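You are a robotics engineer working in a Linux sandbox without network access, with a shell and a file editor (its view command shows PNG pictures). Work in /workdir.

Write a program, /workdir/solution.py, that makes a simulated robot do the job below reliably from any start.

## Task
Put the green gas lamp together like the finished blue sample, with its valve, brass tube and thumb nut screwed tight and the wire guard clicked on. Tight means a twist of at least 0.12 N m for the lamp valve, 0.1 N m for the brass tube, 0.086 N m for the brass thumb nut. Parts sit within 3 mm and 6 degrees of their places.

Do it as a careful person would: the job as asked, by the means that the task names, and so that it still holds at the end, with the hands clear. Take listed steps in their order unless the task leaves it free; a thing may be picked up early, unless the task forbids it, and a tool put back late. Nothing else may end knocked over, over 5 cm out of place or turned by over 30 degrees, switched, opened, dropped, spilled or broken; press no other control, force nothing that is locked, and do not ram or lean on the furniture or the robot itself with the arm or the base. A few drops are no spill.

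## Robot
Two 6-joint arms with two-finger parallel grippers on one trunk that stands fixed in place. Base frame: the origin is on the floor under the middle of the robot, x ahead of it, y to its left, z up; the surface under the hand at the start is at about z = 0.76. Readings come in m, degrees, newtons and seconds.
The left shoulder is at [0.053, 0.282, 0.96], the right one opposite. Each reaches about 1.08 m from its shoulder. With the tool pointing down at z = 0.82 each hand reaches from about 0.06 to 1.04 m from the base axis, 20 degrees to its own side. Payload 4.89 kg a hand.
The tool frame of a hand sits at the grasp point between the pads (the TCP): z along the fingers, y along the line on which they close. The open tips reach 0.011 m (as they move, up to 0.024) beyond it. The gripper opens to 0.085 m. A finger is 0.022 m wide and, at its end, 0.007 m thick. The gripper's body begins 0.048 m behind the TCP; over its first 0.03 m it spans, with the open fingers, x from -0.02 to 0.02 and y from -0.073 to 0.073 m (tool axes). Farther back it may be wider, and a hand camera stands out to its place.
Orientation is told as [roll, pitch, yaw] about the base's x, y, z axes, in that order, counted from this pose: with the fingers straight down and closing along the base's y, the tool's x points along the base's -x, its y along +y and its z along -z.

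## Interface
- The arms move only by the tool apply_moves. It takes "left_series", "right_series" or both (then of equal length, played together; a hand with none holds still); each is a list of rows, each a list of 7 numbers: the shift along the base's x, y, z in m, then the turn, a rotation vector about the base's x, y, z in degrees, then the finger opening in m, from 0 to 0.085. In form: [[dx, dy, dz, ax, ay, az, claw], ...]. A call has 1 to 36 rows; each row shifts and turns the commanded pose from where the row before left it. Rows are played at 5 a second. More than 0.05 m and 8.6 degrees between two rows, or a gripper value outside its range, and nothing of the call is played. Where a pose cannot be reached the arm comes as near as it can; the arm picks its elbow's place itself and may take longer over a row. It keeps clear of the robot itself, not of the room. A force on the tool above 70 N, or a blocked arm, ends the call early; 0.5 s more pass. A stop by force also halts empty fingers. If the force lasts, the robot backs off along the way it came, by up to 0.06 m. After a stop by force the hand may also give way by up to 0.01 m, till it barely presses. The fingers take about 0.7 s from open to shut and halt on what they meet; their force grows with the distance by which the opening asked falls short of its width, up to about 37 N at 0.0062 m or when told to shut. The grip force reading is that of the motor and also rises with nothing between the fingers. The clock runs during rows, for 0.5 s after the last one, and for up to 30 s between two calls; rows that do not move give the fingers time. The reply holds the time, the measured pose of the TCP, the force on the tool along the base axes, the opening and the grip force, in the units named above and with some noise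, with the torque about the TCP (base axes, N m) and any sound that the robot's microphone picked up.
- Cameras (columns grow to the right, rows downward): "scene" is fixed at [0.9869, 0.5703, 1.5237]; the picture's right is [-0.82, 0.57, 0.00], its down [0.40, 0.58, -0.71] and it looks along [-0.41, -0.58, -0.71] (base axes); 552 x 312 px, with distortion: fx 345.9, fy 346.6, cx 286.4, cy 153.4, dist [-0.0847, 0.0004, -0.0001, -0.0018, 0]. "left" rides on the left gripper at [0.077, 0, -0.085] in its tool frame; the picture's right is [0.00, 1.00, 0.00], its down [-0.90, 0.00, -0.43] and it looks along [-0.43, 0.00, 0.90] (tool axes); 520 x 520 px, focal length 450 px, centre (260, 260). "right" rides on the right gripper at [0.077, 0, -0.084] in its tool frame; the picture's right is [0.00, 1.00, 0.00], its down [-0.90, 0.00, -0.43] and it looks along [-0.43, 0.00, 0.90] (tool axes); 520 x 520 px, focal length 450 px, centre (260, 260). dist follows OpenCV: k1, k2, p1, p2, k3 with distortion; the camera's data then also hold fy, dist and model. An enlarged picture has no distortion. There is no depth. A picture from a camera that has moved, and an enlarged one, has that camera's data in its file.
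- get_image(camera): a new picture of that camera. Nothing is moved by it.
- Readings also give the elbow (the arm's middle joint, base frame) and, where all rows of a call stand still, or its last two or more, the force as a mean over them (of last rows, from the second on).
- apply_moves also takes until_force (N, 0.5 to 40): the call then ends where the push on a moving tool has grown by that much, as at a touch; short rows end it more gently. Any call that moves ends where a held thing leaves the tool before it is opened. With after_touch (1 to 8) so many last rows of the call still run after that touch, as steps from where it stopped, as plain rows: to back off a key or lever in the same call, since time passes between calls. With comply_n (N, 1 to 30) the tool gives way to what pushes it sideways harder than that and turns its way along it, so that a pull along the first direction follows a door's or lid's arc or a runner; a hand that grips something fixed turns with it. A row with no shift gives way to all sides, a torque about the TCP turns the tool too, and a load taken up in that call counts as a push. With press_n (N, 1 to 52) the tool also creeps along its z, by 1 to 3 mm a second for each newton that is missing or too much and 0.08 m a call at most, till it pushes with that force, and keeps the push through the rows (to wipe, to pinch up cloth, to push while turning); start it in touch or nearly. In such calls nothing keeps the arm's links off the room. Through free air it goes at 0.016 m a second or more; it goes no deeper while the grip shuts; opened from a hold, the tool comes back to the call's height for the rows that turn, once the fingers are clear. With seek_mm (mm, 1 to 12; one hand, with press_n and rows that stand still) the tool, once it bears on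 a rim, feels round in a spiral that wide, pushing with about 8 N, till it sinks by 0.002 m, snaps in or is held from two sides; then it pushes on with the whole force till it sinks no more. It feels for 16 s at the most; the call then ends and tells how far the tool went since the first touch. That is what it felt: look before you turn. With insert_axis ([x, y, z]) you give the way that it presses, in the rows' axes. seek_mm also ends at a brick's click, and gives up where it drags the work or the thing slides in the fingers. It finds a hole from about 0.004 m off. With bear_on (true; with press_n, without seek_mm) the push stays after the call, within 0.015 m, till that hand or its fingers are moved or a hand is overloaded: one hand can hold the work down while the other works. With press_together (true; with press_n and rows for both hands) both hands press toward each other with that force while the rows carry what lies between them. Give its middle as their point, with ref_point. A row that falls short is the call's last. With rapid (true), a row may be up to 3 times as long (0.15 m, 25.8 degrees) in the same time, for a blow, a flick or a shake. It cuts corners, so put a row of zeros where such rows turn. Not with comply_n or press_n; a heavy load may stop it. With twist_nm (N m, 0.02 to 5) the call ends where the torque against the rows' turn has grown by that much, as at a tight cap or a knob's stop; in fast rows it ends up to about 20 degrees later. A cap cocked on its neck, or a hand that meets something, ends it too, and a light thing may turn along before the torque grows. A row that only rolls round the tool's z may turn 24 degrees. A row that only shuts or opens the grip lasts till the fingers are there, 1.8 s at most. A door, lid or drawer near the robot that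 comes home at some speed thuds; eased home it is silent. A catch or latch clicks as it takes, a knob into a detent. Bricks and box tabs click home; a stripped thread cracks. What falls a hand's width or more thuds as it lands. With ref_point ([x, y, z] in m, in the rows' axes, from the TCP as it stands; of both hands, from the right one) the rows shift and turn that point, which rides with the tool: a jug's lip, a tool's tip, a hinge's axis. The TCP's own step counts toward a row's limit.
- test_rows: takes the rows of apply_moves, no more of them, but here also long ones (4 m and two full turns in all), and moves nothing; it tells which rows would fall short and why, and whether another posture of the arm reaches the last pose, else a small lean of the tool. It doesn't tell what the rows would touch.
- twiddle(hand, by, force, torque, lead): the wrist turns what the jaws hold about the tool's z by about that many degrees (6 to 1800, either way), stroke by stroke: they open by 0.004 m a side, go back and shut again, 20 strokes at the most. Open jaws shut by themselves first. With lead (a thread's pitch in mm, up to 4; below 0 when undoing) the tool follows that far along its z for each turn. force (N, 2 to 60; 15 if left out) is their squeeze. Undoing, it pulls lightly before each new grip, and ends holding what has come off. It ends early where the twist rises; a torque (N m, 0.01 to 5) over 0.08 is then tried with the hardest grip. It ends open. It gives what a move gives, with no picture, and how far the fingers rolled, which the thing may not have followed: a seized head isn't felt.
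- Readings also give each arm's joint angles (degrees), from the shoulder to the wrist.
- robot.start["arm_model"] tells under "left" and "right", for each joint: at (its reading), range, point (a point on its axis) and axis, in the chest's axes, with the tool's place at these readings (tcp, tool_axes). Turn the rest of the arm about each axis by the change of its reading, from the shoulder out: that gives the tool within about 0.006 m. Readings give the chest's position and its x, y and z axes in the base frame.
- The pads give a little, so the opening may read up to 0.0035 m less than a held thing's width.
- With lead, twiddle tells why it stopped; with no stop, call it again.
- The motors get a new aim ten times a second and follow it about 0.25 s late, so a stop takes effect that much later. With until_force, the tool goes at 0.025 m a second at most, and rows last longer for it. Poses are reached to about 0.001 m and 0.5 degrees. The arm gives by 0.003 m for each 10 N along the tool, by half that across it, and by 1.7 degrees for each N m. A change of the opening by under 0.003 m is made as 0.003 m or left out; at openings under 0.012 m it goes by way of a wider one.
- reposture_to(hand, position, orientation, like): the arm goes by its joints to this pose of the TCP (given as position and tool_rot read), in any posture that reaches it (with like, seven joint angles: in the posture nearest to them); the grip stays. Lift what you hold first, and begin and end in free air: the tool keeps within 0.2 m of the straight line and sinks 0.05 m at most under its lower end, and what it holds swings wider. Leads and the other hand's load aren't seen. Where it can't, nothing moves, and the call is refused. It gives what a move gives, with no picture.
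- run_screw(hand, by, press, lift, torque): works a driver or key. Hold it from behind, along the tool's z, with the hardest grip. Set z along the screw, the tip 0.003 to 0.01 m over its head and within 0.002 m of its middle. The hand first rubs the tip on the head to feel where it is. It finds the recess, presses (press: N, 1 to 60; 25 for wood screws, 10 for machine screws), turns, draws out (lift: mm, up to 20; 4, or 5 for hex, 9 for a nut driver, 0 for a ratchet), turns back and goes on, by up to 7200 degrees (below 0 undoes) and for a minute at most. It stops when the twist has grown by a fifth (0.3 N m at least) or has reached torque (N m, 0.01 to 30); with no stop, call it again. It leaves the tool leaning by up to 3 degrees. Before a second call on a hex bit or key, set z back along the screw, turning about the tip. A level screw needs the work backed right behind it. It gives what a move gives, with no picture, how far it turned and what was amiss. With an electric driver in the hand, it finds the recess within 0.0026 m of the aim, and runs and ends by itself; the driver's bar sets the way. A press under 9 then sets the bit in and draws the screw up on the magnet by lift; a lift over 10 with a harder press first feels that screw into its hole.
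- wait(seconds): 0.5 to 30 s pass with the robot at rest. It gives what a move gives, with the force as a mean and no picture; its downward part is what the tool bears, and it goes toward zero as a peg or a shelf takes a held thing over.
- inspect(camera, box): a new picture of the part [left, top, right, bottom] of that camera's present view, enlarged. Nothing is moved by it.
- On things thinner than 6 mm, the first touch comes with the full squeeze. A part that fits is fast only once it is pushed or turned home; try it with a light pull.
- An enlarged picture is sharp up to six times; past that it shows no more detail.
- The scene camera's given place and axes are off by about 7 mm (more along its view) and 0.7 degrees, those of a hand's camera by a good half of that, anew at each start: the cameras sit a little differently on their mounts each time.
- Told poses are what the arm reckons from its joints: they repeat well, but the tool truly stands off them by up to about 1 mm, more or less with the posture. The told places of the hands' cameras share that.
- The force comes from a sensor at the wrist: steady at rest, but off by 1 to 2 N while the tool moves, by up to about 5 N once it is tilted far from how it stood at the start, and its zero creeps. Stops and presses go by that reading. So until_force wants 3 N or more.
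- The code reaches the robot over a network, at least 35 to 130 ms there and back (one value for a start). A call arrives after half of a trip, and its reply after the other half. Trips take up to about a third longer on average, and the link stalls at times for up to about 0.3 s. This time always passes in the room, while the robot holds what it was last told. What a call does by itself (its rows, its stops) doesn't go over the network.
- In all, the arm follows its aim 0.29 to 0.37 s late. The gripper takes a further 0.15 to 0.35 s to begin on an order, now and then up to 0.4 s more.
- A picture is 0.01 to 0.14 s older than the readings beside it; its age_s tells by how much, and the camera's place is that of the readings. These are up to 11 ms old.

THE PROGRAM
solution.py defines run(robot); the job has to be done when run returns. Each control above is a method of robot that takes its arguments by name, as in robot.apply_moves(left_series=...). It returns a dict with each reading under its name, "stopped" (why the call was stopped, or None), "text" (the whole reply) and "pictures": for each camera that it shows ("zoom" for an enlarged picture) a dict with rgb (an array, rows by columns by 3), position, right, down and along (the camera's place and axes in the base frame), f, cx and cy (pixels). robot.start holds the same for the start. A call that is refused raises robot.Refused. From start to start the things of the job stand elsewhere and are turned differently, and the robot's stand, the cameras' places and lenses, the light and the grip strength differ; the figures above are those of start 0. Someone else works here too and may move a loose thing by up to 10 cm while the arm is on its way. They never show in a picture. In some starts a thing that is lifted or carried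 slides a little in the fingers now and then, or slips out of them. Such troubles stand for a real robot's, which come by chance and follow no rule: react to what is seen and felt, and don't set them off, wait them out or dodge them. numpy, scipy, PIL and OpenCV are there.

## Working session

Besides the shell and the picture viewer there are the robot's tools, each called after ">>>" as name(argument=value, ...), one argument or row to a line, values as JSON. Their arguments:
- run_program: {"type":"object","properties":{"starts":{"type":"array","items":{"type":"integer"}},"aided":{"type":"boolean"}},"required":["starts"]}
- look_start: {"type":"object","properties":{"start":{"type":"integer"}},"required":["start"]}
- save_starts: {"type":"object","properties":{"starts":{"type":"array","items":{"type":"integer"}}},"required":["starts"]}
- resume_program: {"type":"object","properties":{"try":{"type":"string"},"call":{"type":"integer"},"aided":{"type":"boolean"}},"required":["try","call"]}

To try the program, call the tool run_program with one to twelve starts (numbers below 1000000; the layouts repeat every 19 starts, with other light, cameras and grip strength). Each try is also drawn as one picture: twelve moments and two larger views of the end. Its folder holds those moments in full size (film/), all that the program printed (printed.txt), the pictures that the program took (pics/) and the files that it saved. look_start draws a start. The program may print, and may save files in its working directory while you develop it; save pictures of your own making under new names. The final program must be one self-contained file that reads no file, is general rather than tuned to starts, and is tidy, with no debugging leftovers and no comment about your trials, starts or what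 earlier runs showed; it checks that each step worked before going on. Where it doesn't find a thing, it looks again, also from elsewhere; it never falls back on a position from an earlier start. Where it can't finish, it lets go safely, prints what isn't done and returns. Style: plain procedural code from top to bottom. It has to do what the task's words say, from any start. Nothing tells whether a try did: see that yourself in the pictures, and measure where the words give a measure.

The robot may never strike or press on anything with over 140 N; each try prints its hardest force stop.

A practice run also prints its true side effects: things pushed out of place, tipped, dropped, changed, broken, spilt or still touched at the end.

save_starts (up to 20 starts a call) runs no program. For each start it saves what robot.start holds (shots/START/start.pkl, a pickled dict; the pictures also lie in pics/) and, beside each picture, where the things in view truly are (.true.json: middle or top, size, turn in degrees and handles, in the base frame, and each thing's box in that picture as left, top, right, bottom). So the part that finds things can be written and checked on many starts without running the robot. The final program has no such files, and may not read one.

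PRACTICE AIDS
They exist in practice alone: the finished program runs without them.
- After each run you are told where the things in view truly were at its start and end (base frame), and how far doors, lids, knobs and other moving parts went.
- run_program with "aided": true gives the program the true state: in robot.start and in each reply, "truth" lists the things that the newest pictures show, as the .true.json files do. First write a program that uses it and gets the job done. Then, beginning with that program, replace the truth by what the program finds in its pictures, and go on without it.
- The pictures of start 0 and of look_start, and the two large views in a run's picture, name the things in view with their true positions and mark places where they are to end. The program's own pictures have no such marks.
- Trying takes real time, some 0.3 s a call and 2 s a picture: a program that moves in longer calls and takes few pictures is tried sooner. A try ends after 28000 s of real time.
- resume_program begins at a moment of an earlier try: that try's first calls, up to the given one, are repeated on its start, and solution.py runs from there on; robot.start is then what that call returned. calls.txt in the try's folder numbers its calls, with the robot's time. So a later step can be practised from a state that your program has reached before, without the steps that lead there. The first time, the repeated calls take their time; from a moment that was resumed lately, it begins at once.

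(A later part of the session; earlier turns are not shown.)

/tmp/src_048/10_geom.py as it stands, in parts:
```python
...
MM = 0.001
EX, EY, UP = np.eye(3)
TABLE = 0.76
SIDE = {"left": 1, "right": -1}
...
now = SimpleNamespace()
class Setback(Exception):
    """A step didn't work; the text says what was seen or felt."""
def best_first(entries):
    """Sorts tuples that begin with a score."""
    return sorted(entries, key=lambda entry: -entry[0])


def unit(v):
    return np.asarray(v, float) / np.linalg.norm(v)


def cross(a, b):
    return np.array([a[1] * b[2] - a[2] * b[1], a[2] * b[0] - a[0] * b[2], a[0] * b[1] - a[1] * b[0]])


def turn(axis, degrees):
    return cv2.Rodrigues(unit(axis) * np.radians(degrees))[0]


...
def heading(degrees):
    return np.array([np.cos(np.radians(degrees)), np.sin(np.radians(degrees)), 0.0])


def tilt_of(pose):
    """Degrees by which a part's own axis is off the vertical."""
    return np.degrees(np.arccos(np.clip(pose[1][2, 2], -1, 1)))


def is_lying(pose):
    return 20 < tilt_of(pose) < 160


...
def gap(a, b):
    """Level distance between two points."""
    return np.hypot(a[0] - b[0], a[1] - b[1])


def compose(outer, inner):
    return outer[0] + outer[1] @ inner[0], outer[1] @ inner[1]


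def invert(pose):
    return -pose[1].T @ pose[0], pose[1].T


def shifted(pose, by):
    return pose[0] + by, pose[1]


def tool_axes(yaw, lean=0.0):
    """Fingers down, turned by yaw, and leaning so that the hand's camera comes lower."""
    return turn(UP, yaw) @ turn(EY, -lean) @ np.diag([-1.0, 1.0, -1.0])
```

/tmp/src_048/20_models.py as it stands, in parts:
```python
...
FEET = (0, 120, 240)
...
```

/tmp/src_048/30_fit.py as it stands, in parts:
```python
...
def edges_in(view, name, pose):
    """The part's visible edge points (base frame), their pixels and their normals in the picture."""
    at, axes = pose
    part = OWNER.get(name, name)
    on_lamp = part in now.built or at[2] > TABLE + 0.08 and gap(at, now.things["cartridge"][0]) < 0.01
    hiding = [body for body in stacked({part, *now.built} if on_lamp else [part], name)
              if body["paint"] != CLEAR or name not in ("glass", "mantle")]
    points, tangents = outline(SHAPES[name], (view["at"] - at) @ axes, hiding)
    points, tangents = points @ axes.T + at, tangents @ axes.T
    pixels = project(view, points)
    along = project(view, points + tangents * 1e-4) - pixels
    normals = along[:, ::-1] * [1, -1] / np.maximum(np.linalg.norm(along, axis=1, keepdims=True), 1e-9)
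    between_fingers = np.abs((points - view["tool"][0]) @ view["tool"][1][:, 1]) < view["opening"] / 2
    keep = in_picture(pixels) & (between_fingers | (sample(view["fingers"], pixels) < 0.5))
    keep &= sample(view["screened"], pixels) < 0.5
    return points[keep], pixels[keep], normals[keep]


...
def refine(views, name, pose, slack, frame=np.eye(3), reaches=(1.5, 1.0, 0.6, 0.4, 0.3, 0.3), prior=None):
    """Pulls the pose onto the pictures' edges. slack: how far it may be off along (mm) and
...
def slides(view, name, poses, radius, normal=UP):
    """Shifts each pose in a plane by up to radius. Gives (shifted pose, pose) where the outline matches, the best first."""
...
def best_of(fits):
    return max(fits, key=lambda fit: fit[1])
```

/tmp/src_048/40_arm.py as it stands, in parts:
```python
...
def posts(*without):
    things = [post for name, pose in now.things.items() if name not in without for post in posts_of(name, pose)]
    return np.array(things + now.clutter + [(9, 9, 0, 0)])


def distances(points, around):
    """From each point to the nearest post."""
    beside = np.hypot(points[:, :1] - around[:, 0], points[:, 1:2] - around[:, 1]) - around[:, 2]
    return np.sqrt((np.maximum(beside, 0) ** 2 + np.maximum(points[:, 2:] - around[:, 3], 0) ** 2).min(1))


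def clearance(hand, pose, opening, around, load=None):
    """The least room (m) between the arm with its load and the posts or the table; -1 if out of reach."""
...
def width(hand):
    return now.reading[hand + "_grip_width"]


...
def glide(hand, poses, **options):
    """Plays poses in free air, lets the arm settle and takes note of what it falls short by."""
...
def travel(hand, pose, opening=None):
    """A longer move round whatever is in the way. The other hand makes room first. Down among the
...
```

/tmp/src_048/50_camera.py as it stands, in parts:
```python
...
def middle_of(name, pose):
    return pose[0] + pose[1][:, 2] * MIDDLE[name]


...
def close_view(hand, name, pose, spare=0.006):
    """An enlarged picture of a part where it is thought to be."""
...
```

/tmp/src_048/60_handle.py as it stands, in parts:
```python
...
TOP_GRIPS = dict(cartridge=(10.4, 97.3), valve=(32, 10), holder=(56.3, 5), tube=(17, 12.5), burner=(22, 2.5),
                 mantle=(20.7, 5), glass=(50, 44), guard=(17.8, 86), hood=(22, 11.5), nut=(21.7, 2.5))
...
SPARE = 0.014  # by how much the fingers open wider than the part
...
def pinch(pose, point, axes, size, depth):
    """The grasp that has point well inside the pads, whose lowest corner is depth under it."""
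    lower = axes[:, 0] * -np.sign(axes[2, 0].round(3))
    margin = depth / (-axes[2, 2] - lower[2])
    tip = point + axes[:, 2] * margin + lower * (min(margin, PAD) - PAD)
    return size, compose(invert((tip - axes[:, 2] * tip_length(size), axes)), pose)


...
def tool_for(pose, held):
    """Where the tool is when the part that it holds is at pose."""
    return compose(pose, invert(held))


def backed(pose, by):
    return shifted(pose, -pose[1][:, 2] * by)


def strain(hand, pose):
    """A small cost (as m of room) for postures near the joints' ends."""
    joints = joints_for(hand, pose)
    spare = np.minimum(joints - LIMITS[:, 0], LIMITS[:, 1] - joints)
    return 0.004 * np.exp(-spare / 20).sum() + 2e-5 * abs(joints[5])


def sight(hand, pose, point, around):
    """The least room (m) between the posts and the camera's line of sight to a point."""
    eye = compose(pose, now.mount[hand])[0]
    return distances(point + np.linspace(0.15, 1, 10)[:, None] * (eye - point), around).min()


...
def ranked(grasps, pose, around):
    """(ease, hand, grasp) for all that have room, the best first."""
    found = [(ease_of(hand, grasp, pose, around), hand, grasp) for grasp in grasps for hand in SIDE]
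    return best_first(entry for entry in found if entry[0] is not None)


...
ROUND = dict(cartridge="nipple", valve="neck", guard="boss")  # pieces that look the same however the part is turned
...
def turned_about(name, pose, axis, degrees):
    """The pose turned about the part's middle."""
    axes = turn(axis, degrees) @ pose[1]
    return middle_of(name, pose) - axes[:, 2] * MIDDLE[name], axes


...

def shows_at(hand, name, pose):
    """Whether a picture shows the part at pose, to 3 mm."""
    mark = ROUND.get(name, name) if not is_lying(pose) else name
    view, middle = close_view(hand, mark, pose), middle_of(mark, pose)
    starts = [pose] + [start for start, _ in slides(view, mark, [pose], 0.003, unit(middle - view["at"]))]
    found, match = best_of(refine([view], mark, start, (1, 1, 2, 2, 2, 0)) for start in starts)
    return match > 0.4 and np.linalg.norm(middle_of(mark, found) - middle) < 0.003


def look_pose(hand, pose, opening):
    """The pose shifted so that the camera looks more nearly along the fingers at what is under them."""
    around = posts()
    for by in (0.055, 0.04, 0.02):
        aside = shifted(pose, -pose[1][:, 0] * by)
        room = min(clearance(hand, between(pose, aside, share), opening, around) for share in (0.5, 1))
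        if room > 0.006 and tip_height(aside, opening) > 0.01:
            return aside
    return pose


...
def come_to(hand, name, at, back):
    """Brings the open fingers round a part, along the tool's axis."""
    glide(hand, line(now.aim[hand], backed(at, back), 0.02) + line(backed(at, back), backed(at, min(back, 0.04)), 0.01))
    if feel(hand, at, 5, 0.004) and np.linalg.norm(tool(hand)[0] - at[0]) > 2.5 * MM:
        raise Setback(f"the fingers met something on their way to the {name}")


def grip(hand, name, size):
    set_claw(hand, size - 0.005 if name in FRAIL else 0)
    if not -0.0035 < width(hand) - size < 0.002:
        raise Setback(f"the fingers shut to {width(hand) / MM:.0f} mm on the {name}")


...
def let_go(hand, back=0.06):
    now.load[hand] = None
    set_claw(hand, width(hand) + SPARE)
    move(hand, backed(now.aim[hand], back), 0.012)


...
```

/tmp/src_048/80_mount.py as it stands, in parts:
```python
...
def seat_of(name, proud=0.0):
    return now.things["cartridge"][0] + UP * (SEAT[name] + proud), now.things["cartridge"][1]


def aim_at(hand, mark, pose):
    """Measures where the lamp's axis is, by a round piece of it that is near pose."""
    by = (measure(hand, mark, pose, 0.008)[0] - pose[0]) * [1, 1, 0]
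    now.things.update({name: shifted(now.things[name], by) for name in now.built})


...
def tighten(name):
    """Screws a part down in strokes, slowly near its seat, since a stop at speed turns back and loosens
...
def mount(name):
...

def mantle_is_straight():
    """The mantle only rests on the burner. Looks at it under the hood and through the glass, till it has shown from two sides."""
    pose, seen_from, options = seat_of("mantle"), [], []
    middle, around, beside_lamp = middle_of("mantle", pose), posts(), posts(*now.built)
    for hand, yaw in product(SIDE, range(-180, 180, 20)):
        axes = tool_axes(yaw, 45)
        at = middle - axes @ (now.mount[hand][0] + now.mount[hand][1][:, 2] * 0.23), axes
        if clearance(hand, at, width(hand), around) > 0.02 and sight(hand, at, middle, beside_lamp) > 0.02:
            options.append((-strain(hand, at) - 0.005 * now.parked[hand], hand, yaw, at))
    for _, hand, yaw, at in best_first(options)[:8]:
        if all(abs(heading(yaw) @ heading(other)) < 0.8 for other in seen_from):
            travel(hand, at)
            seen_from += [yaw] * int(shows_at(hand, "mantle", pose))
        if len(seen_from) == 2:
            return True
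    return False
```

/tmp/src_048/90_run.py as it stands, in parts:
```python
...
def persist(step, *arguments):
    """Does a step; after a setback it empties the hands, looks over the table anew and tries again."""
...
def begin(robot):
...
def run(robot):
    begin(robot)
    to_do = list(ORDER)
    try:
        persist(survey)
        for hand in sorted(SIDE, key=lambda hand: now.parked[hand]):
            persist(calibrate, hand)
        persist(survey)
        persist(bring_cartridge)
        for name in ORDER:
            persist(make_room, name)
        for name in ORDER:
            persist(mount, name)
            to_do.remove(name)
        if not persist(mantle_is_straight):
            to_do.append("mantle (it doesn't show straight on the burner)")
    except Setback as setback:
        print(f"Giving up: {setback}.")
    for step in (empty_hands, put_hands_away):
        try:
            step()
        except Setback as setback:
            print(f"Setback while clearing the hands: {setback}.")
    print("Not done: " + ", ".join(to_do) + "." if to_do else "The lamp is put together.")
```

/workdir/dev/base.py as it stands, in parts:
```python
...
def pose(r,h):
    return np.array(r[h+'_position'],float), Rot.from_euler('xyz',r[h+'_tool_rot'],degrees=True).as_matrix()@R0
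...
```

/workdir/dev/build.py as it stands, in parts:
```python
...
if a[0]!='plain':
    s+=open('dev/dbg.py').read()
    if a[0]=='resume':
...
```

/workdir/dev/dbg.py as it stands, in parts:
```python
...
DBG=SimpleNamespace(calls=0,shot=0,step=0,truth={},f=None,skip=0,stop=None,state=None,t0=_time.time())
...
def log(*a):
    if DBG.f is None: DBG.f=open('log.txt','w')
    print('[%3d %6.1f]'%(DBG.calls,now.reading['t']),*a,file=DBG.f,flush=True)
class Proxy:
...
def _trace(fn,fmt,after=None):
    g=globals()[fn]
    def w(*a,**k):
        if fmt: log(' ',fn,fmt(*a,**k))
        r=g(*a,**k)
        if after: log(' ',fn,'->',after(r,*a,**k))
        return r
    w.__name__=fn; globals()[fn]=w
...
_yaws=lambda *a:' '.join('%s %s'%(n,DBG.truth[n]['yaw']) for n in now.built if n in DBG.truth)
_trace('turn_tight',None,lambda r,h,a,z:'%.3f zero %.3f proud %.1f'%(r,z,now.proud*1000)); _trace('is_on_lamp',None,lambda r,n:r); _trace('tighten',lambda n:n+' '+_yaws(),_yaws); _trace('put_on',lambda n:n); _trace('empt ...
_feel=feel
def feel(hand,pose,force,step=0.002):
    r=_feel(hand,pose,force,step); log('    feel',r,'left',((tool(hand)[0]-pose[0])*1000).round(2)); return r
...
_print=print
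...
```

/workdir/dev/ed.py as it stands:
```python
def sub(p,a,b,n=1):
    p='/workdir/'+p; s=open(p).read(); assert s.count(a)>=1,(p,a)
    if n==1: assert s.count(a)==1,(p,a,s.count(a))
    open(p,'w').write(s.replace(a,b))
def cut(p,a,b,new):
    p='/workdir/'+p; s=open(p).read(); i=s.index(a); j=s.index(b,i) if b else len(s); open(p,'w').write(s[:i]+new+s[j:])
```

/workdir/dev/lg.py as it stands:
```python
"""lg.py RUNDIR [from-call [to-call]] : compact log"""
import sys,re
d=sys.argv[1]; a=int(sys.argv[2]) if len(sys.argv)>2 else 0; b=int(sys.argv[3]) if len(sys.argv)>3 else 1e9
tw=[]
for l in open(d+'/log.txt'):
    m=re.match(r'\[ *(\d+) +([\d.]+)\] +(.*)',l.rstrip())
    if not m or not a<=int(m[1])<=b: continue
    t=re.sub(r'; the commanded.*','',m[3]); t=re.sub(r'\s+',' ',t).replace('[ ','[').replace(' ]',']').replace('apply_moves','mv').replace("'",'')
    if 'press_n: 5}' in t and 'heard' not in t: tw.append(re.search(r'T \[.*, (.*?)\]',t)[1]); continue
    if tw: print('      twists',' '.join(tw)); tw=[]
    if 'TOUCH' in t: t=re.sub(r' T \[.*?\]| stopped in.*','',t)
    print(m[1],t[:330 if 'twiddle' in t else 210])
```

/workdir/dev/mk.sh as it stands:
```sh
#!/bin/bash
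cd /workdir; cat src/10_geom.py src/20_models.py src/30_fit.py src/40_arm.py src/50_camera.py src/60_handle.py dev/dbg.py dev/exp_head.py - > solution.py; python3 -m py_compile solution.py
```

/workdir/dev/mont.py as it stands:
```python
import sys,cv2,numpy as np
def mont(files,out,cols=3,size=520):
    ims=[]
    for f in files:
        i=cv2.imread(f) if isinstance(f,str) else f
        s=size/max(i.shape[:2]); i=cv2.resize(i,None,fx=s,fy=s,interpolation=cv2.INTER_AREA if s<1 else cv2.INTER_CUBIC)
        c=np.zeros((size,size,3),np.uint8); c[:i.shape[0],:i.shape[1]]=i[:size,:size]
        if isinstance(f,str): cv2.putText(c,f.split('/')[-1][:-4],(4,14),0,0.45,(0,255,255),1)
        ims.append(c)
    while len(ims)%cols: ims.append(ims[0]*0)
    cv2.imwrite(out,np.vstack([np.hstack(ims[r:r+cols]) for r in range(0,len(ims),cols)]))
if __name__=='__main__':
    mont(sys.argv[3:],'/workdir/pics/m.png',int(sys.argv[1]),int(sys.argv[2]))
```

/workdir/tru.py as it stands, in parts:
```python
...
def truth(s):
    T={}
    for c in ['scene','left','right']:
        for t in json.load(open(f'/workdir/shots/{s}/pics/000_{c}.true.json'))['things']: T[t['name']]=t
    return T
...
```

View /workdir/pics/m.png

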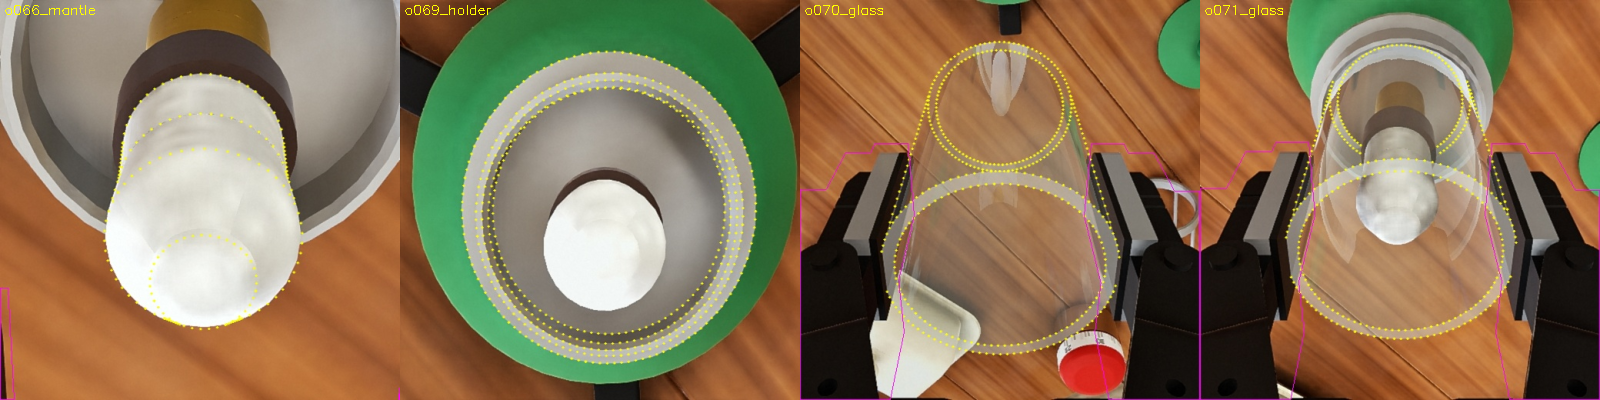

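```bash
cd /workdir; cat > exp/peek.py <<'E'

def run(robot):
    robot=Proxy(robot); begin(robot)
    now.robot.get_image(camera='left'); log('TRUTH',DBG.truth.get('mantle')); _print(DBG.truth.get('mantle',{}).get('tilt'))
E
python3 dev/build.py resume runs/048_start69 21 extra=exp/peek.py
```

```text
resume at call 329
1976 lines
```

>>> resume_program(
  try="runs/048_start69",
  call=329,
  aided=true,
)

```text
start 69: the program ran to its end; ended at 890 s after 2 calls; force stops 0; side effects: none; picture: runs/049_start69/film.png
truly, at the start (base frame, m): green gas cartridge middle [0.715, -0.04, 0.811], turned 84.0 degrees; glass holder middle [0.662, 0.252, 0.767], turned 45.0 degrees; clay burner middle [0.653, -0.378, 0.77], turned 53.0 degrees; gas mantle middle [0.829, -0.048, 0.776], turned -119.0 degrees; lamp glass middle [0.84, 0.123, 0.799], turned 19.0 degrees; green lamp hood middle [0.672, 0.136, 0.771], turned -77.0 degrees; lamp valve middle [0.721, -0.3, 0.774], turned 145.0 degrees; brass tube middle [0.656, -0.191, 0.768], turned 126.0 degrees; wire guard middle [0.805, 0.263, 0.786], turned 60.0 degrees; brass thumb nut middle [0.721, -0.191, 0.766], turned -53.0 degrees; dial middle [0.92, 0.32, 0.808], turned to 0.0 degrees (shut 0.0, open 355.0); kitchen timer middle [0.92, 0.32, 0.777], turned -110.0 degrees; finished blue gas lamp middle [0.86, -0.29, 0.887], turned -90.0 degrees
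truly, at the end (base frame, m): green gas cartridge middle [0.715, -0.04, 0.811], turned 84.0 degrees; glass holder middle [0.73, -0.041, 0.898], turned 24.0 degrees; clay burner middle [0.73, -0.041, 0.93], turned 94.0 degrees; gas mantle middle [0.731, -0.032, 0.95], turned 14.0 degrees; lamp glass middle [0.73, -0.041, 0.932], turned 84.0 degrees; green lamp hood middle [0.672, 0.136, 0.771], turned -77.0 degrees; lamp valve middle [0.731, -0.035, 0.878], turned 172.0 degrees; brass tube middle [0.73, -0.041, 0.911], turned -8.0 degrees; wire guard middle [0.805, 0.263, 0.786], turned 60.0 degrees; brass thumb nut middle [0.721, -0.191, 0.766], turned -53.0 degrees; finished blue gas lamp middle [0.86, -0.29, 0.887], turned -90.0 degrees; marmalade jar middle [1.03, -0.05, 0.822], turned -90.0 degrees; salt shaker middle [1.04, -0.17, 0.804], turned 90.0 degrees; pepper mill middle [1.02, -0.25, 0.85], turned 90.0 degrees; butter dish lid middle [1.06, 0.17, 0.804], turned 100.0 degrees
truly, parts that move: dial turns from 0 (shut) to 355 (open) degrees: 0 at the start, 0 to 0 on the way, 0 at the end
36
```

```bash
cd /workdir; for r in runs/048_start* runs/038_start* runs/034_start*; do grep -A400 "tighten nut" $r/log.txt | grep "tighten" | awk -v r=$r '{for(i=1;i<=NF;i++){if($i=="burner")b=$(i+1); if($i=="mantle")m=$(i+1); if($i=="tube")t=$(i+1); if($i=="valve")v=$(i+1); if($i=="cartridge")c=$(i+1)}; s=s" | m-b "(m-b)" b-t "(b-t)" t-v "(t-v)" v-c "(v-c)} END{print substr(r,6),s}'; done
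```

```text
048_start69  | m-b -81 b-t 102 t-v -180 v-c 88 | m-b -82 b-t 102 t-v -181 v-c 82
048_start70  | m-b 193 b-t -191 t-v 116 v-c 54 | m-b 192 b-t -192 t-v 117 v-c 52
048_start71  | m-b -18 b-t -122 t-v 24 v-c -45 | m-b -32 b-t -125 t-v 23 v-c -45
048_start72  | m-b 204 b-t -117 t-v -95 v-c 142 | m-b 204 b-t -118 t-v -94 v-c 140
048_start73  | m-b -281 b-t 182 t-v -26 v-c 69 | m-b 80 b-t 181 t-v -26 v-c 64
048_start74  | m-b 76 b-t 84 t-v -235 v-c 223 | m-b 77 b-t 83 t-v -234 v-c 222
048_start75  | m-b -112 b-t 35 t-v 80 v-c 65 | m-b -92 b-t 40 t-v 80 v-c 62
048_start76  | m-b 41 b-t -102 t-v -3 v-c -211 | m-b 41 b-t -102 t-v -4 v-c -213
048_start77  | m-b -241 b-t 137 t-v -186 v-c 129 | m-b 54 b-t 126 t-v -186 v-c 129
048_start78  | m-b 66 b-t -255 t-v 303 v-c -322 | m-b 66 b-t -254 t-v 302 v-c -324
048_start79  | m-b 79 b-t 99 t-v -3 v-c -178 | m-b 80 b-t 98 t-v -3 v-c -184
048_start80  | m-b -212 b-t 144 t-v -24 v-c -125 | m-b -212 b-t 144 t-v -24 v-c -125
038_start57 
038_start58  | m-b -236 b-t 117 t-v 5 v-c -50 | m-b -236 b-t 117 t-v 4 v-c -51
038_start59  | m-b 67 b-t -86 t-v 58 v-c 38 | m-b 66 b-t -86 t-v 58 v-c 37
038_start60  | m-b 79 b-t 90 t-v 9 v-c -182 | m-b 80 b-t 90 t-v 9 v-c -188
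038_start61  | m-b -208 b-t 138 t-v -23 v-c -126 | m-b -208 b-t 139 t-v -24 v-c -126
038_start62  | m-b 212 b-t -174 t-v 167 v-c -75 | m-b 212 b-t -175 t-v 167 v-c -75
038_start63  | m-b 46 b-t 140 t-v -27 v-c -15 | m-b 46 b-t 139 t-v -27 v-c -15
038_start64  | m-b -273 b-t 206 t-v -238 v-c 258 | m-b -273 b-t 207 t-v -239 v-c 259
038_start65 
038_start66  | m-b 87 b-t 191 t-v -252 v-c -26 | m-b 87 b-t 191 t-v -252 v-c -29
038_start67  | m-b 175 b-t 2 t-v 36 v-c -110 | m-b 176 b-t 1 t-v 36 v-c -110
038_start68  | m-b 136 b-t -18 t-v 148 v-c -35 | m-b 137 b-t -19 t-v 149 v-c -39
034_start38  | m-b 49 b-t -92 t-v -12 v-c -209 | m-b 55 b-t -92 t-v -12 v-c -209
034_start39  | m-b -240 b-t 198 t-v -61 v-c -52 | m-b -239 b-t 197 t-v -61 v-c -52
034_start41  | m-b 80 b-t 92 t-v 3 v-c -178 | m-b 80 b-t 91 t-v 3 v-c -179
034_start44  | m-b 42 b-t 120 t-v -18 v-c -5 | m-b 43 b-t 120 t-v -18 v-c -5 | m-b 42 b-t 120 t-v -18 v-c -5
034_start46  | m-b 112 b-t 114 t-v -77 v-c -85 | m-b 113 b-t 113 t-v -79 v-c -89
034_start47  | m-b 38 b-t 190 t-v -236 v-c -30 | m-b 38 b-t 190 t-v -236 v-c -30
034_start50  | m-b -112 b-t 191 t-v -101 v-c -96 | m-b -57 b-t 194 t-v -101 v-c -99
034_start52  | m-b -125 b-t 142 t-v -123 v-c -22 | m-b -125 b-t 142 t-v -124 v-c -23
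034_start55  | m-b 74 b-t -148 t-v 9 v-c 213 | m-b 74 b-t -148 t-v 9 v-c 208
034_start56  | m-b -83 b-t -70 t-v 188 v-c 62 | m-b -83 b-t -70 t-v 187 v-c 62 | m-b -83 b-t -70 t-v 187 v-c 61
```

```bash
cd /workdir && cat > /tmp/e2.py <<'E'
from ed import *
sub('src/30_fit.py','''    on_lamp = part in now.built or at[2] > TABLE + 0.08 and gap(at, now.things["cartridge"][0]) < 0.01
''','''    on_lamp = tilt_of(pose) < 20 and (part in now.built or at[2] > TABLE + 0.08 and gap(at, now.things["cartridge"][0]) < 0.01)
''')
cut('src/80_mount.py','\n\ndef mantle_is_straight',None,'')
open('/workdir/src/85_mantle.py','w').write('''

# ---------------------------------------------------------------- the last look at the mantle
# It only rests on the burner and is so light that it can hop half off and lean on the glass.

def side_views():
    """Enlarged pictures of the mantle from two sides, under the hood and through the glass."""
    middle, around, beside_lamp = middle_of("mantle", seat_of("mantle")), posts(), posts(*now.built)
    options, views, yaws = [], [], []
    for hand, yaw in product(SIDE, range(-180, 180, 10)):
        axes = tool_axes(yaw, 45)
        at = middle - axes @ (now.mount[hand][0] + now.mount[hand][1][:, 2] * 0.23), axes
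        if clearance(hand, at, width(hand), around) > 0.02 and sight(hand, at, middle, beside_lamp) > 0.02:
            options.append((now.chance.uniform(0, 0.003 * now.setbacks) - strain(hand, at) - 0.005 * now.parked[hand], hand, yaw, at))
    for _, hand, yaw, at in best_first(options):
        if len(views) < 2 and all(abs(heading(yaw) @ heading(other)) < 0.6 for other in yaws):
            travel(hand, at)
            views.append(close_view(hand, "mantle", seat_of("mantle"), 0.016))
            yaws.append(yaw)
    return views


def lean_of_mantle():
    """The level direction in which the mantle leans; None if it sits straight."""
    views, seat = side_views(), seat_of("mantle")
    ways = [heading(angle) for angle in range(0, 360, 15)]
    poses = [seat] + [shifted(turned_about("mantle", seat, cross(UP, way), 36), way * 0.009 + UP * 0.003) for way in ways]
    matches = [sum(match_at(view, "mantle", pose) for view in views) / 2 for pose in poses]
    if max(matches) < 0.33:
        raise Setback("the mantle doesn't show on the burner")
    return ([None] + ways)[np.argmax(matches)]


def tilt_lamp(toward, degrees):
    """Takes the lamp by its nut, tilts it on its stand and sets it back. It goes straight over a foot
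    or between two, so that no twist comes on the threads."""
    (foot, axes), nut, beside_lamp = now.things["cartridge"], seat_of("nut"), posts(*now.built)
    angle = max(range(0, 360, 60), key=lambda angle: axes @ heading(angle) @ toward)
    way, size = axes @ heading(angle), TOP_GRIPS["nut"][0] * MM

    def arc_for(held):
        pivot = now.things["cartridge"][0] + way * (0.09 if angle in FEET else 0.056), np.eye(3)
        start = compose(invert(pivot), tool_for(seat_of("nut"), held))
        return [compose((pivot[0], turn(cross(UP, way), by)), start) for by in range(degrees + 1)]

    def has_room(hand, held):
        arc = arc_for(held)
        return (min(clearance(hand, pose, size, beside_lamp) for pose in arc) > 0.01
                and distances(compose(arc[-1], held)[0][None] - UP * 0.02, beside_lamp)[0] > 0.05)

    grasps = [pinch(nut, nut[0] + UP * 0.006, tool_axes(yaw, lean), size, 0.011)
              for yaw in range(-180, 180, 15) for lean in (-40, -20, 0, 20, 40)]
    hand, held = next(((hand, held) for _, hand, (_, held) in ranked(grasps, nut, posts("nut")) if has_room(hand, held)), (None, None))
    if hand is None:
        raise Setback("no room to tilt the lamp")
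    travel(hand, look_pose(hand, backed(arc_for(held)[0], 0.06), size + SPARE), size + SPARE)
    aim_at(hand, "nut", nut)
    arc = arc_for(held)
    come_to(hand, "nut", arc[0], 0.06)
    grip(hand, "nut", size)
    try:
        glide(hand, arc + arc[-1:] * 3)
    finally:
        reached = np.argmin([np.linalg.norm(pose[0] - now.aim[hand][0]) for pose in arc])
        glide(hand, arc[reached::-1])
    let_go(hand)


def straighten_mantle():
    """A mantle that leans drops back on its seat when the lamp is tilted the other way."""
    for degrees in (15, 20, 25):
        lean = lean_of_mantle()
        if lean is None:
            return
        tilt_lamp(-lean, degrees)
        tighten("nut")
    if lean_of_mantle() is not None:
        raise Setback("the mantle leans on the glass")
''')
cut('src/60_handle.py','def shows_at(hand','def look_pose','''def match_at(view, name, pose):
    """How well a part's outline matches the picture within 3 mm of pose."""
    middle = middle_of(name, pose)
    starts = [pose] + [start for start, _ in slides(view, name, [pose], 0.003, unit(middle - view["at"]))]
    found, match = best_of(refine([view], name, start, (1, 1, 2, 2, 2, 0)) for start in starts)
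    return match * (np.linalg.norm(middle_of(name, found) - middle) < 0.003)


def shows_at(hand, name, pose):
    mark = ROUND.get(name, name) if not is_lying(pose) else name
    return match_at(close_view(hand, mark, pose), mark, pose) > 0.4


''')
sub('src/90_run.py','''        if not persist(mantle_is_straight):
            to_do.append("mantle (it doesn't show straight on the burner)")
''','''        to_do.append("the mantle's straight seat")
        persist(straighten_mantle)
        to_do.clear()
''')
sub('dev/dbg.py','''_feel=feel
''','''_sv=side_views
def side_views():
    v=_sv(); DBG.nv=getattr(DBG,'nv',0)+1
    pickle.dump(([{k:x[k] for k in x if k!='image'} for x in v],{k:x for k,x in now.__dict__.items() if k not in('robot','reading')},DBG.truth.get('mantle')),open('side%d.pkl'%DBG.nv,'wb'))
    for i,x in enumerate(v): cv2.imwrite('side%d_%d.jpg'%(DBG.nv,i),x['rgb'][:,:,::-1])
    return v
_ma=match_at; DBG.ms=[]
def match_at(*a):
    r=_ma(*a); DBG.ms.append(r); return r
_lm=lean_of_mantle
def lean_of_mantle():
    DBG.ms=[]; r='-'; t0=_time.process_time()
    try: r=_lm(); return r
    finally: log('  lean_of_mantle',r,'cpu %.0f'%(_time.process_time()-t0),np.round(DBG.ms[:2],2),' '.join('%.0f'%(50*(a+b)) for a,b in zip(DBG.ms[2::2],DBG.ms[3::2])),'true',(DBG.truth.get('mantle') or {}).get('centre'),(DBG.truth.get('mantle') or {}).get('tilt'))
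_trace('tilt_lamp',lambda t,d:'%s %s %s'%(t,d,_yaws()),lambda *a:_yaws())
_feel=feel
''')
E
PYTHONPATH=dev python3 /tmp/e2.py && python3 dev/build.py resume runs/048_start69 21
```

```text
resume at call 329
2052 lines
```

>>> resume_program(
  try="runs/048_start69",
  call=329,
  aided=true,
)

```text
start 69: the program ran to its end; ended at 1910 s after 376 calls; force stops 0; side effects: none; picture: runs/050_start69/film.png
truly, at the start (base frame, m): green gas cartridge middle [0.715, -0.04, 0.811], turned 84.0 degrees; glass holder middle [0.662, 0.252, 0.767], turned 45.0 degrees; clay burner middle [0.653, -0.378, 0.77], turned 53.0 degrees; gas mantle middle [0.829, -0.048, 0.776], turned -119.0 degrees; lamp glass middle [0.84, 0.123, 0.799], turned 19.0 degrees; green lamp hood middle [0.672, 0.136, 0.771], turned -77.0 degrees; lamp valve middle [0.721, -0.3, 0.774], turned 145.0 degrees; brass tube middle [0.656, -0.191, 0.768], turned 126.0 degrees; wire guard middle [0.805, 0.263, 0.786], turned 60.0 degrees; brass thumb nut middle [0.721, -0.191, 0.766], turned -53.0 degrees; dial middle [0.92, 0.32, 0.808], turned to 0.0 degrees (shut 0.0, open 355.0); kitchen timer middle [0.92, 0.32, 0.777], turned -110.0 degrees; finished blue gas lamp middle [0.86, -0.29, 0.887], turned -90.0 degrees
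truly, at the end (base frame, m): green gas cartridge middle [0.701, -0.056, 0.811], turned 86.0 degrees; glass holder middle [0.716, -0.056, 0.898], turned 1.0 degrees; clay burner middle [0.716, -0.057, 0.93], turned 72.0 degrees; gas mantle middle [0.717, -0.057, 0.946], turned -9.0 degrees; lamp glass middle [0.717, -0.057, 0.932], turned 67.0 degrees; green lamp hood middle [0.716, -0.056, 0.991], turned -35.0 degrees; lamp valve middle [0.718, -0.051, 0.878], turned 164.0 degrees; brass tube middle [0.716, -0.057, 0.911], turned -28.0 degrees; wire guard middle [0.716, -0.056, 0.95], turned 127.0 degrees; brass thumb nut middle [0.716, -0.056, 1.008], turned 165.0 degrees
truly, parts that move: dial turns from 0 (shut) to 355 (open) degrees: 0 at the start, 0 to 0 on the way, 0 at the end
Setback: the nut doesn't show where it was.
Setback: the mantle doesn't show on the burner.
Setback: the cartridge isn't found.
Setback: the mantle doesn't show on the burner.
Setback: the mantle doesn't show on the burner.
The lamp is put together.
```

```bash
cd /workdir && python3 dev/lg.py runs/050_start69 | sed -n '/STEP 24/,$p' | cut -c1-250 | head -90
```

```text
463 STEP 24 straighten_mantle () real 505
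467 lean_of_mantle [0.2588 0.9659 0.] cpu 7 [0.25 0.] 15 13 23 0 34 58 35 13 0 25 13 0 24 24 10 6 0 0 0 0 13 13 0 14 true [0.733, -0.032, 0.949] 37
467 tilt_lamp [-0.2588 -0.9659 -0.] 15 cartridge 84.0 valve 163.0 holder 13.0 tube -18.0 burner 84.0 mantle 2.0 glass 73.0 guard 139.0 hood -23.0 nut -177.0
469 o024 measure nut [0.7298 -0.0402 1.0018] d [-0.1 0.1 0.1] [-0. 0. 0.] m 0.88 0.24 0.27 cpu 0.3 true [0.73, -0.04, 1.008] tilt 0
471 feel False left [0.82 -0.38 -0.09]
476 tilt_lamp -> cartridge 84.0 valve 163.0 holder 13.0 tube -18.0 burner 83.0 mantle 1.0 glass 73.0 guard 139.0 hood -23.0 nut -177.0
476 tighten nut cartridge 84.0 valve 163.0 holder 13.0 tube -18.0 burner 83.0 mantle 1.0 glass 73.0 guard 139.0 hood -23.0 nut -177.0
478 o025 measure nut [0.727 -0.0411 1.0019] d [-2.8 -0.9 0.2] [-0. -0. 0.] m 0.82 0.20 0.23 cpu 0.3 true [0.727, -0.041, 1.008] tilt 0
480 feel False left [0. 0.13 0.41]
485 mv r {twist_nm: 0.06} [0.7273, -0.0411, 1.0286] yaw 179.3 F [-0.6, 1.1, -0.6] T [-0.18, -0.08, -0.21] w 0.0221 stopped in row 2 (right hand): the torque grew by the amount asked
      twists 0.12 0.15 0.19
489 mv r {press_n: 1} [0.7268, -0.0412, 1.0282] yaw 165.2 F [0.1, 0.9, 1.7] T [-0.14, -0.07, 0.12] w 0.0216
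489 turn_tight -> 0.180 zero 0.010 proud 0.0
492 o026 shows_at nut True [0.7276 -0.0415 1.0017] d [0.5 -0.4 0.] [-0. -1. 0.] m 0.88 0.88 0.66 0.30 cpu 0.3 true [0.727, -0.041, 1.008] tilt 0
492 tighten -> cartridge 84.0 valve 163.0 holder 13.0 tube -19.0 burner 83.0 mantle 1.0 glass 72.0 guard 138.0 hood -24.0 nut -178.0
496 lean_of_mantle [0.2588 0.9659 0.] cpu 6 [0.27 0.3] 13 13 24 9 31 57 32 12 0 0 14 0 22 12 0 0 0 0 27 10 12 22 13 13 true [0.729, -0.033, 0.95] 35
496 tilt_lamp [-0.2588 -0.9659 -0.] 20 cartridge 84.0 valve 163.0 holder 13.0 tube -19.0 burner 83.0 mantle 1.0 glass 72.0 guard 138.0 hood -24.0 nut -178.0
498 o027 measure nut [0.7269 -0.041 1.0018] d [-0.1 0.1 0.1] [-0. 0. 0.] m 0.84 0.22 0.20 cpu 0.3 true [0.727, -0.041, 1.008] tilt 0
500 feel False left [-0.43 -0.26 0.21]
505 tilt_lamp -> cartridge 85.0 valve 163.0 holder 13.0 tube -18.0 burner 83.0 mantle 1.0 glass 73.0 guard 139.0 hood -23.0 nut -177.0
505 tighten nut cartridge 85.0 valve 163.0 holder 13.0 tube -18.0 burner 83.0 mantle 1.0 glass 73.0 guard 139.0 hood -23.0 nut -177.0
507 o028 measure nut [0.7227 -0.0414 1.0018] d [-4.3 -0.4 0.1] [-0. -0. 0.] m 0.85 0.27 0.25 cpu 0.3 true [0.723, -0.042, 1.008] tilt 0
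509 feel False left [0.04 0.41 -0.39]
514 mv r {twist_nm: 0.06} [0.7227, -0.0413, 1.028] yaw 179.3 F [-1.0, 0.8, -0.4] T [-0.2, -0.12, -0.06] w 0.0221 stopped in row 2 (right hand): the torque grew by the amount asked
      twists 0.09 0.1 0.1 0.12 0.12 0.14 0.15 0.18
523 mv r {press_n: 1} [0.7233, -0.0415, 1.0268] yaw 139.8 F [-1.0, 0.6, 1.5] T [-0.16, -0.16, 0.08] w 0.0216
523 turn_tight -> 0.150 zero 0.030 proud 0.0
526 o029 shows_at nut True [0.7234 -0.0416 1.0017] d [0.7 -0.2 -0.] [-0. -0. 0.] m 0.87 0.87 0.84 0.46 cpu 0.4 true [0.723, -0.041, 1.008] tilt 0
526 tighten -> cartridge 85.0 valve 163.0 holder 2.0 tube -27.0 burner 74.0 mantle -9.0 glass 62.0 guard 128.0 hood -34.0 nut 168.0
530 lean_of_mantle [0.5 0.866 0.] cpu 6 [0.24 0.23] 22 27 15 24 50 29 10 0 0 14 12 0 0 9 12 0 0 24 21 13 9 14 14 15 true [0.727, -0.034, 0.95] 36
530 tilt_lamp [-0.5 -0.866 -0.] 25 cartridge 85.0 valve 163.0 holder 2.0 tube -27.0 burner 74.0 mantle -9.0 glass 62.0 guard 128.0 hood -34.0 nut 168.0
532 o030 measure nut [0.7233 -0.0415 1.0017] d [0.6 -0.1 0.] [-0. 0. 0.] m 0.90 0.21 0.19 cpu 0.3 true [0.723, -0.041, 1.008] tilt 0
534 feel False left [-0.59 0.01 -0.29]
539 tilt_lamp -> cartridge 86.0 valve 165.0 holder 3.0 tube -25.0 burner 74.0 mantle -3.0 glass 69.0 guard 129.0 hood -33.0 nut 169.0
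539 tighten nut cartridge 86.0 valve 165.0 holder 3.0 tube -25.0 burner 74.0 mantle -3.0 glass 69.0 guard 129.0 hood -33.0 nut 169.0
541 o031 measure nut [0.7266 -0.0337 1.0017] d [3.3 7.8 -0.] [-0. 0. 0.] m 0.05 0.06 0.05 cpu 0.3 true [0.711, -0.048, 1.008] tilt 0
541 PRINT Setback: the nut doesnt show where it was.
541 empty_hands
553 table [0.59 1.155 -0.66 0.395] sample [845 -290] | cartridge [712 -49] | valve [712 -49] err 6 | holder [712 -49] err 2 | tube [712 -49] err 1 | burner [712 -49] err 0 | mantle [712 -49] err 7 | glass [712 -49]
557 lean_of_mantle - cpu 6 [0. 0.] 18 10 10 9 0 20 22 31 23 22 17 14 18 10 10 21 20 9 6 13 8 0 0 10 true [0.711, -0.042, 0.95] 26
557 PRINT Setback: the mantle doesnt show on the burner.
557 empty_hands
567 table [0.59 1.155 -0.67 0.395] sample [845 -289]
576 table [0.59 1.155 -0.78 0.395] sample [845 -290]
585 table [0.59 1.155 -0.785 0.395] sample [845 -290]
585 PRINT Setback: the cartridge isnt found.
585 empty_hands
595 table [0.59 1.155 -0.495 0.395] sample [713 -48]
604 table [0.585 1.155 -0.785 0.395] sample [845 -290] | cartridge [711 -49] | valve [711 -49] err 6 | holder [711 -49] err 1 | tube [711 -49] err 0 | burner [711 -49] err 1 | mantle [711 -49] err 7 | glass [711 -4
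608 lean_of_mantle - cpu 7 [0. 0.] 18 0 19 22 23 30 21 12 29 30 27 0 9 0 19 0 5 11 10 0 0 9 10 11 true [0.711, -0.042, 0.95] 26
608 PRINT Setback: the mantle doesnt show on the burner.
608 empty_hands
618 table [0.59 1.155 -0.59 0.395] sample [845 -290] | cartridge [712 -49] | valve [712 -49] err 6 | holder [712 -49] err 1 | tube [712 -49] err 1 | burner [712 -49] err 0 | mantle [712 -49] err 7 | glass [712 -49]
622 lean_of_mantle - cpu 7 [0.15 0.18] 16 0 6 5 20 14 23 23 22 9 9 0 0 7 11 12 7 5 5 0 8 0 14 8 true [0.711, -0.042, 0.95] 26
622 PRINT Setback: the mantle doesnt show on the burner.
622 empty_hands
632 table [0.59 1.155 -0.675 0.395] sample [844 -289]
641 table [0.59 1.155 -0.675 0.395] sample [844 -289] | cartridge [711 -48] | valve [711 -48] err 5 | holder [711 -48] err 0 | tube [711 -48] err 1 | burner [711 -48] err 1 | mantle [711 -48] err 6 | glass [711 -48
645 lean_of_mantle [-0.2588 0.9659 0.] cpu 7 [0. 0.32] 0 13 0 0 27 24 14 35 22 25 24 21 10 8 9 9 7 19 20 12 0 12 20 0 true [0.711, -0.042, 0.95] 26
645 tilt_lamp [0.2588 -0.9659 -0.] 15 cartridge 86.0 valve 165.0 holder 3.0 tube -25.0 burner 74.0 mantle -3.0 glass 69.0 guard 129.0 hood -33.0 nut 169.0
649 o032 measure nut [0.7112 -0.0484 1.0018] d [-0.2 -0.3 0.1] [0. -0. 0.] m 0.86 0.29 0.26 cpu 0.3 true [0.711, -0.048, 1.008] tilt 0
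651 feel False left [0.47 0.25 -0.49]
656 tilt_lamp -> cartridge 86.0 valve 165.0 holder 3.0 tube -25.0 burner 74.0 mantle -2.0 glass 69.0 guard 129.0 hood -33.0 nut 169.0
656 tighten nut cartridge 86.0 valve 165.0 holder 3.0 tube -25.0 burner 74.0 mantle -2.0 glass 69.0 guard 129.0 hood -33.0 nut 169.0
658 o033 measure nut [0.7125 -0.0512 1.0017] d [1.3 -2.8 0.] [-0. 0. 0.] m 0.87 0.22 0.25 cpu 0.3 true [0.713, -0.051, 1.008] tilt 0
660 feel False left [-0.35 0.02 -0.49]
665 mv r {twist_nm: 0.06} [0.7124, -0.0511, 1.0276] yaw 179.2 F [0.8, 1.0, -0.5] T [-0.08, 0.1, -0.17] w 0.0216 stopped in row 2 (right hand): the torque grew by the amount asked
      twists 0.17
667 mv r {press_n: 1} [0.7124, -0.0509, 1.0275] yaw 175.1 F [0.0, 1.7, 1.7] T [-0.21, -0.04, 0.08] w 0.0216
667 turn_tight -> 0.165 zero 0.005 proud 0.0
670 o034 shows_at nut True [0.7131 -0.0509 1.0018] d [0.5 0.3 0.1] [0. -1. -0.] m 0.87 0.88 0.67 0.51 cpu 0.4 true [0.713, -0.051, 1.008] tilt 0
670 tighten -> cartridge 86.0 valve 165.0 holder 2.0 tube -27.0 burner 73.0 mantle -4.0 glass 67.0 guard 127.0 hood -35.0 nut 166.0
674 lean_of_mantle [-0.7071 0.7071 0.] cpu 7 [0. 0.] 16 0 10 0 18 14 34 26 28 34 0 12 11 25 25 0 12 26 8 10 0 12 9 0 true [0.712, -0.045, 0.95] 26
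674 tilt_lamp [0.7071 -0.7071 -0.] 20 cartridge 86.0 valve 165.0 holder 2.0 tube -27.0 burner 73.0 mantle -4.0 glass 67.0 guard 127.0 hood -35.0 nut 166.0
676 o035 measure nut [0.7128 -0.0511 1.0018] d [0.2 0.1 0.1] [-0. 0. 0.] m 0.87 0.25 0.30 cpu 0.3 true [0.713, -0.051, 1.008] tilt 0
678 feel False left [0.74 -0.4 -0.09]
683 tilt_lamp -> cartridge 86.0 valve 164.0 holder 2.0 tube -27.0 burner 73.0 mantle -9.0 glass 67.0 guard 127.0 hood -35.0 nut 166.0
683 tighten nut cartridge 86.0 valve 164.0 holder 2.0 tube -27.0 burner 73.0 mantle -9.0 glass 67.0 guard 127.0 hood -35.0 nut 166.0
685 o036 measure nut [0.716 -0.056 1.0018] d [3.2 -4.9 0.1] [0. -0. 0.] m 0.85 0.25 0.20 cpu 0.3 true [0.716, -0.056, 1.008] tilt 0
687 feel False left [-0.17 -0.2 -0.39]
692 mv r {twist_nm: 0.06} [0.7157, -0.056, 1.0281] yaw 179.2 F [-0.4, 1.7, -1.2] T [-0.17, -0.04, -0.19] w 0.0216 stopped in row 2 (right hand): the torque grew by the amount asked
      twists 0.18
694 mv r {press_n: 1} [0.7158, -0.0559, 1.028] yaw 174.8 F [-0.6, 0.3, 1.6] T [-0.05, -0.13, 0.08] w 0.0216
694 turn_tight -> 0.180 zero 0.000 proud 0.0
697 o037 shows_at nut True [0.7163 -0.0557 1.0016] d [0.2 0.3 -0.1] [0. -1. 0.] m 0.88 0.86 0.69 0.66 cpu 0.4 true [0.716, -0.056, 1.008] tilt 0
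697 tighten -> cartridge 86.0 valve 164.0 holder 1.0 tube -28.0 burner 72.0 mantle -9.0 glass 67.0 guard 127.0 hood -35.0 nut 165.0
701 lean_of_mantle None cpu 6 [0.55 0.5] 10 9 0 11 13 9 0 19 0 21 14 15 22 0 10 29 22 11 20 12 0 11 12 11 true [0.717, -0.057, 0.946] 0
701 empty_hands
703 PRINT The lamp is put together.
704 FINAL holder [0 0 0] t0 | burner [0 -1 32] t0 | mantle [1 -1 48] t0 | glass [1 -1 34] t0 | hood [0 0 93] t0 | valve [2 5 -20] t0 | tube [0 -1 13] t0 | guard [0 0 52] t0 | nut [0 0 110] t0
```

```bash
cd /workdir; head -3 runs/050_start69/calls.txt; grep -n "122[0-9]\.\|123[0-9]\." runs/050_start69/calls.txt | head -12; grep "STEP 24" runs/050_start69/log.txt; python3 dev/mont.py 4 400 runs/050_start69/side{1,4,7,9}_*.jpg
```

```text
1 3.7 s apply_moves
2 6.9 s apply_moves
3 6.9 s get_image
457:457 1221.4 s apply_moves
458:458 1223.1 s apply_moves
459:459 1224.8 s apply_moves
460:460 1226.5 s apply_moves
461:461 1228.1 s apply_moves
462:462 1229.4 s apply_moves
463:463 1231.5 s apply_moves
464:464 1231.6 s inspect
465:465 1237.8 s apply_moves
466:466 1237.9 s inspect
[463 1231.5] STEP 24 straighten_mantle () real 505
```

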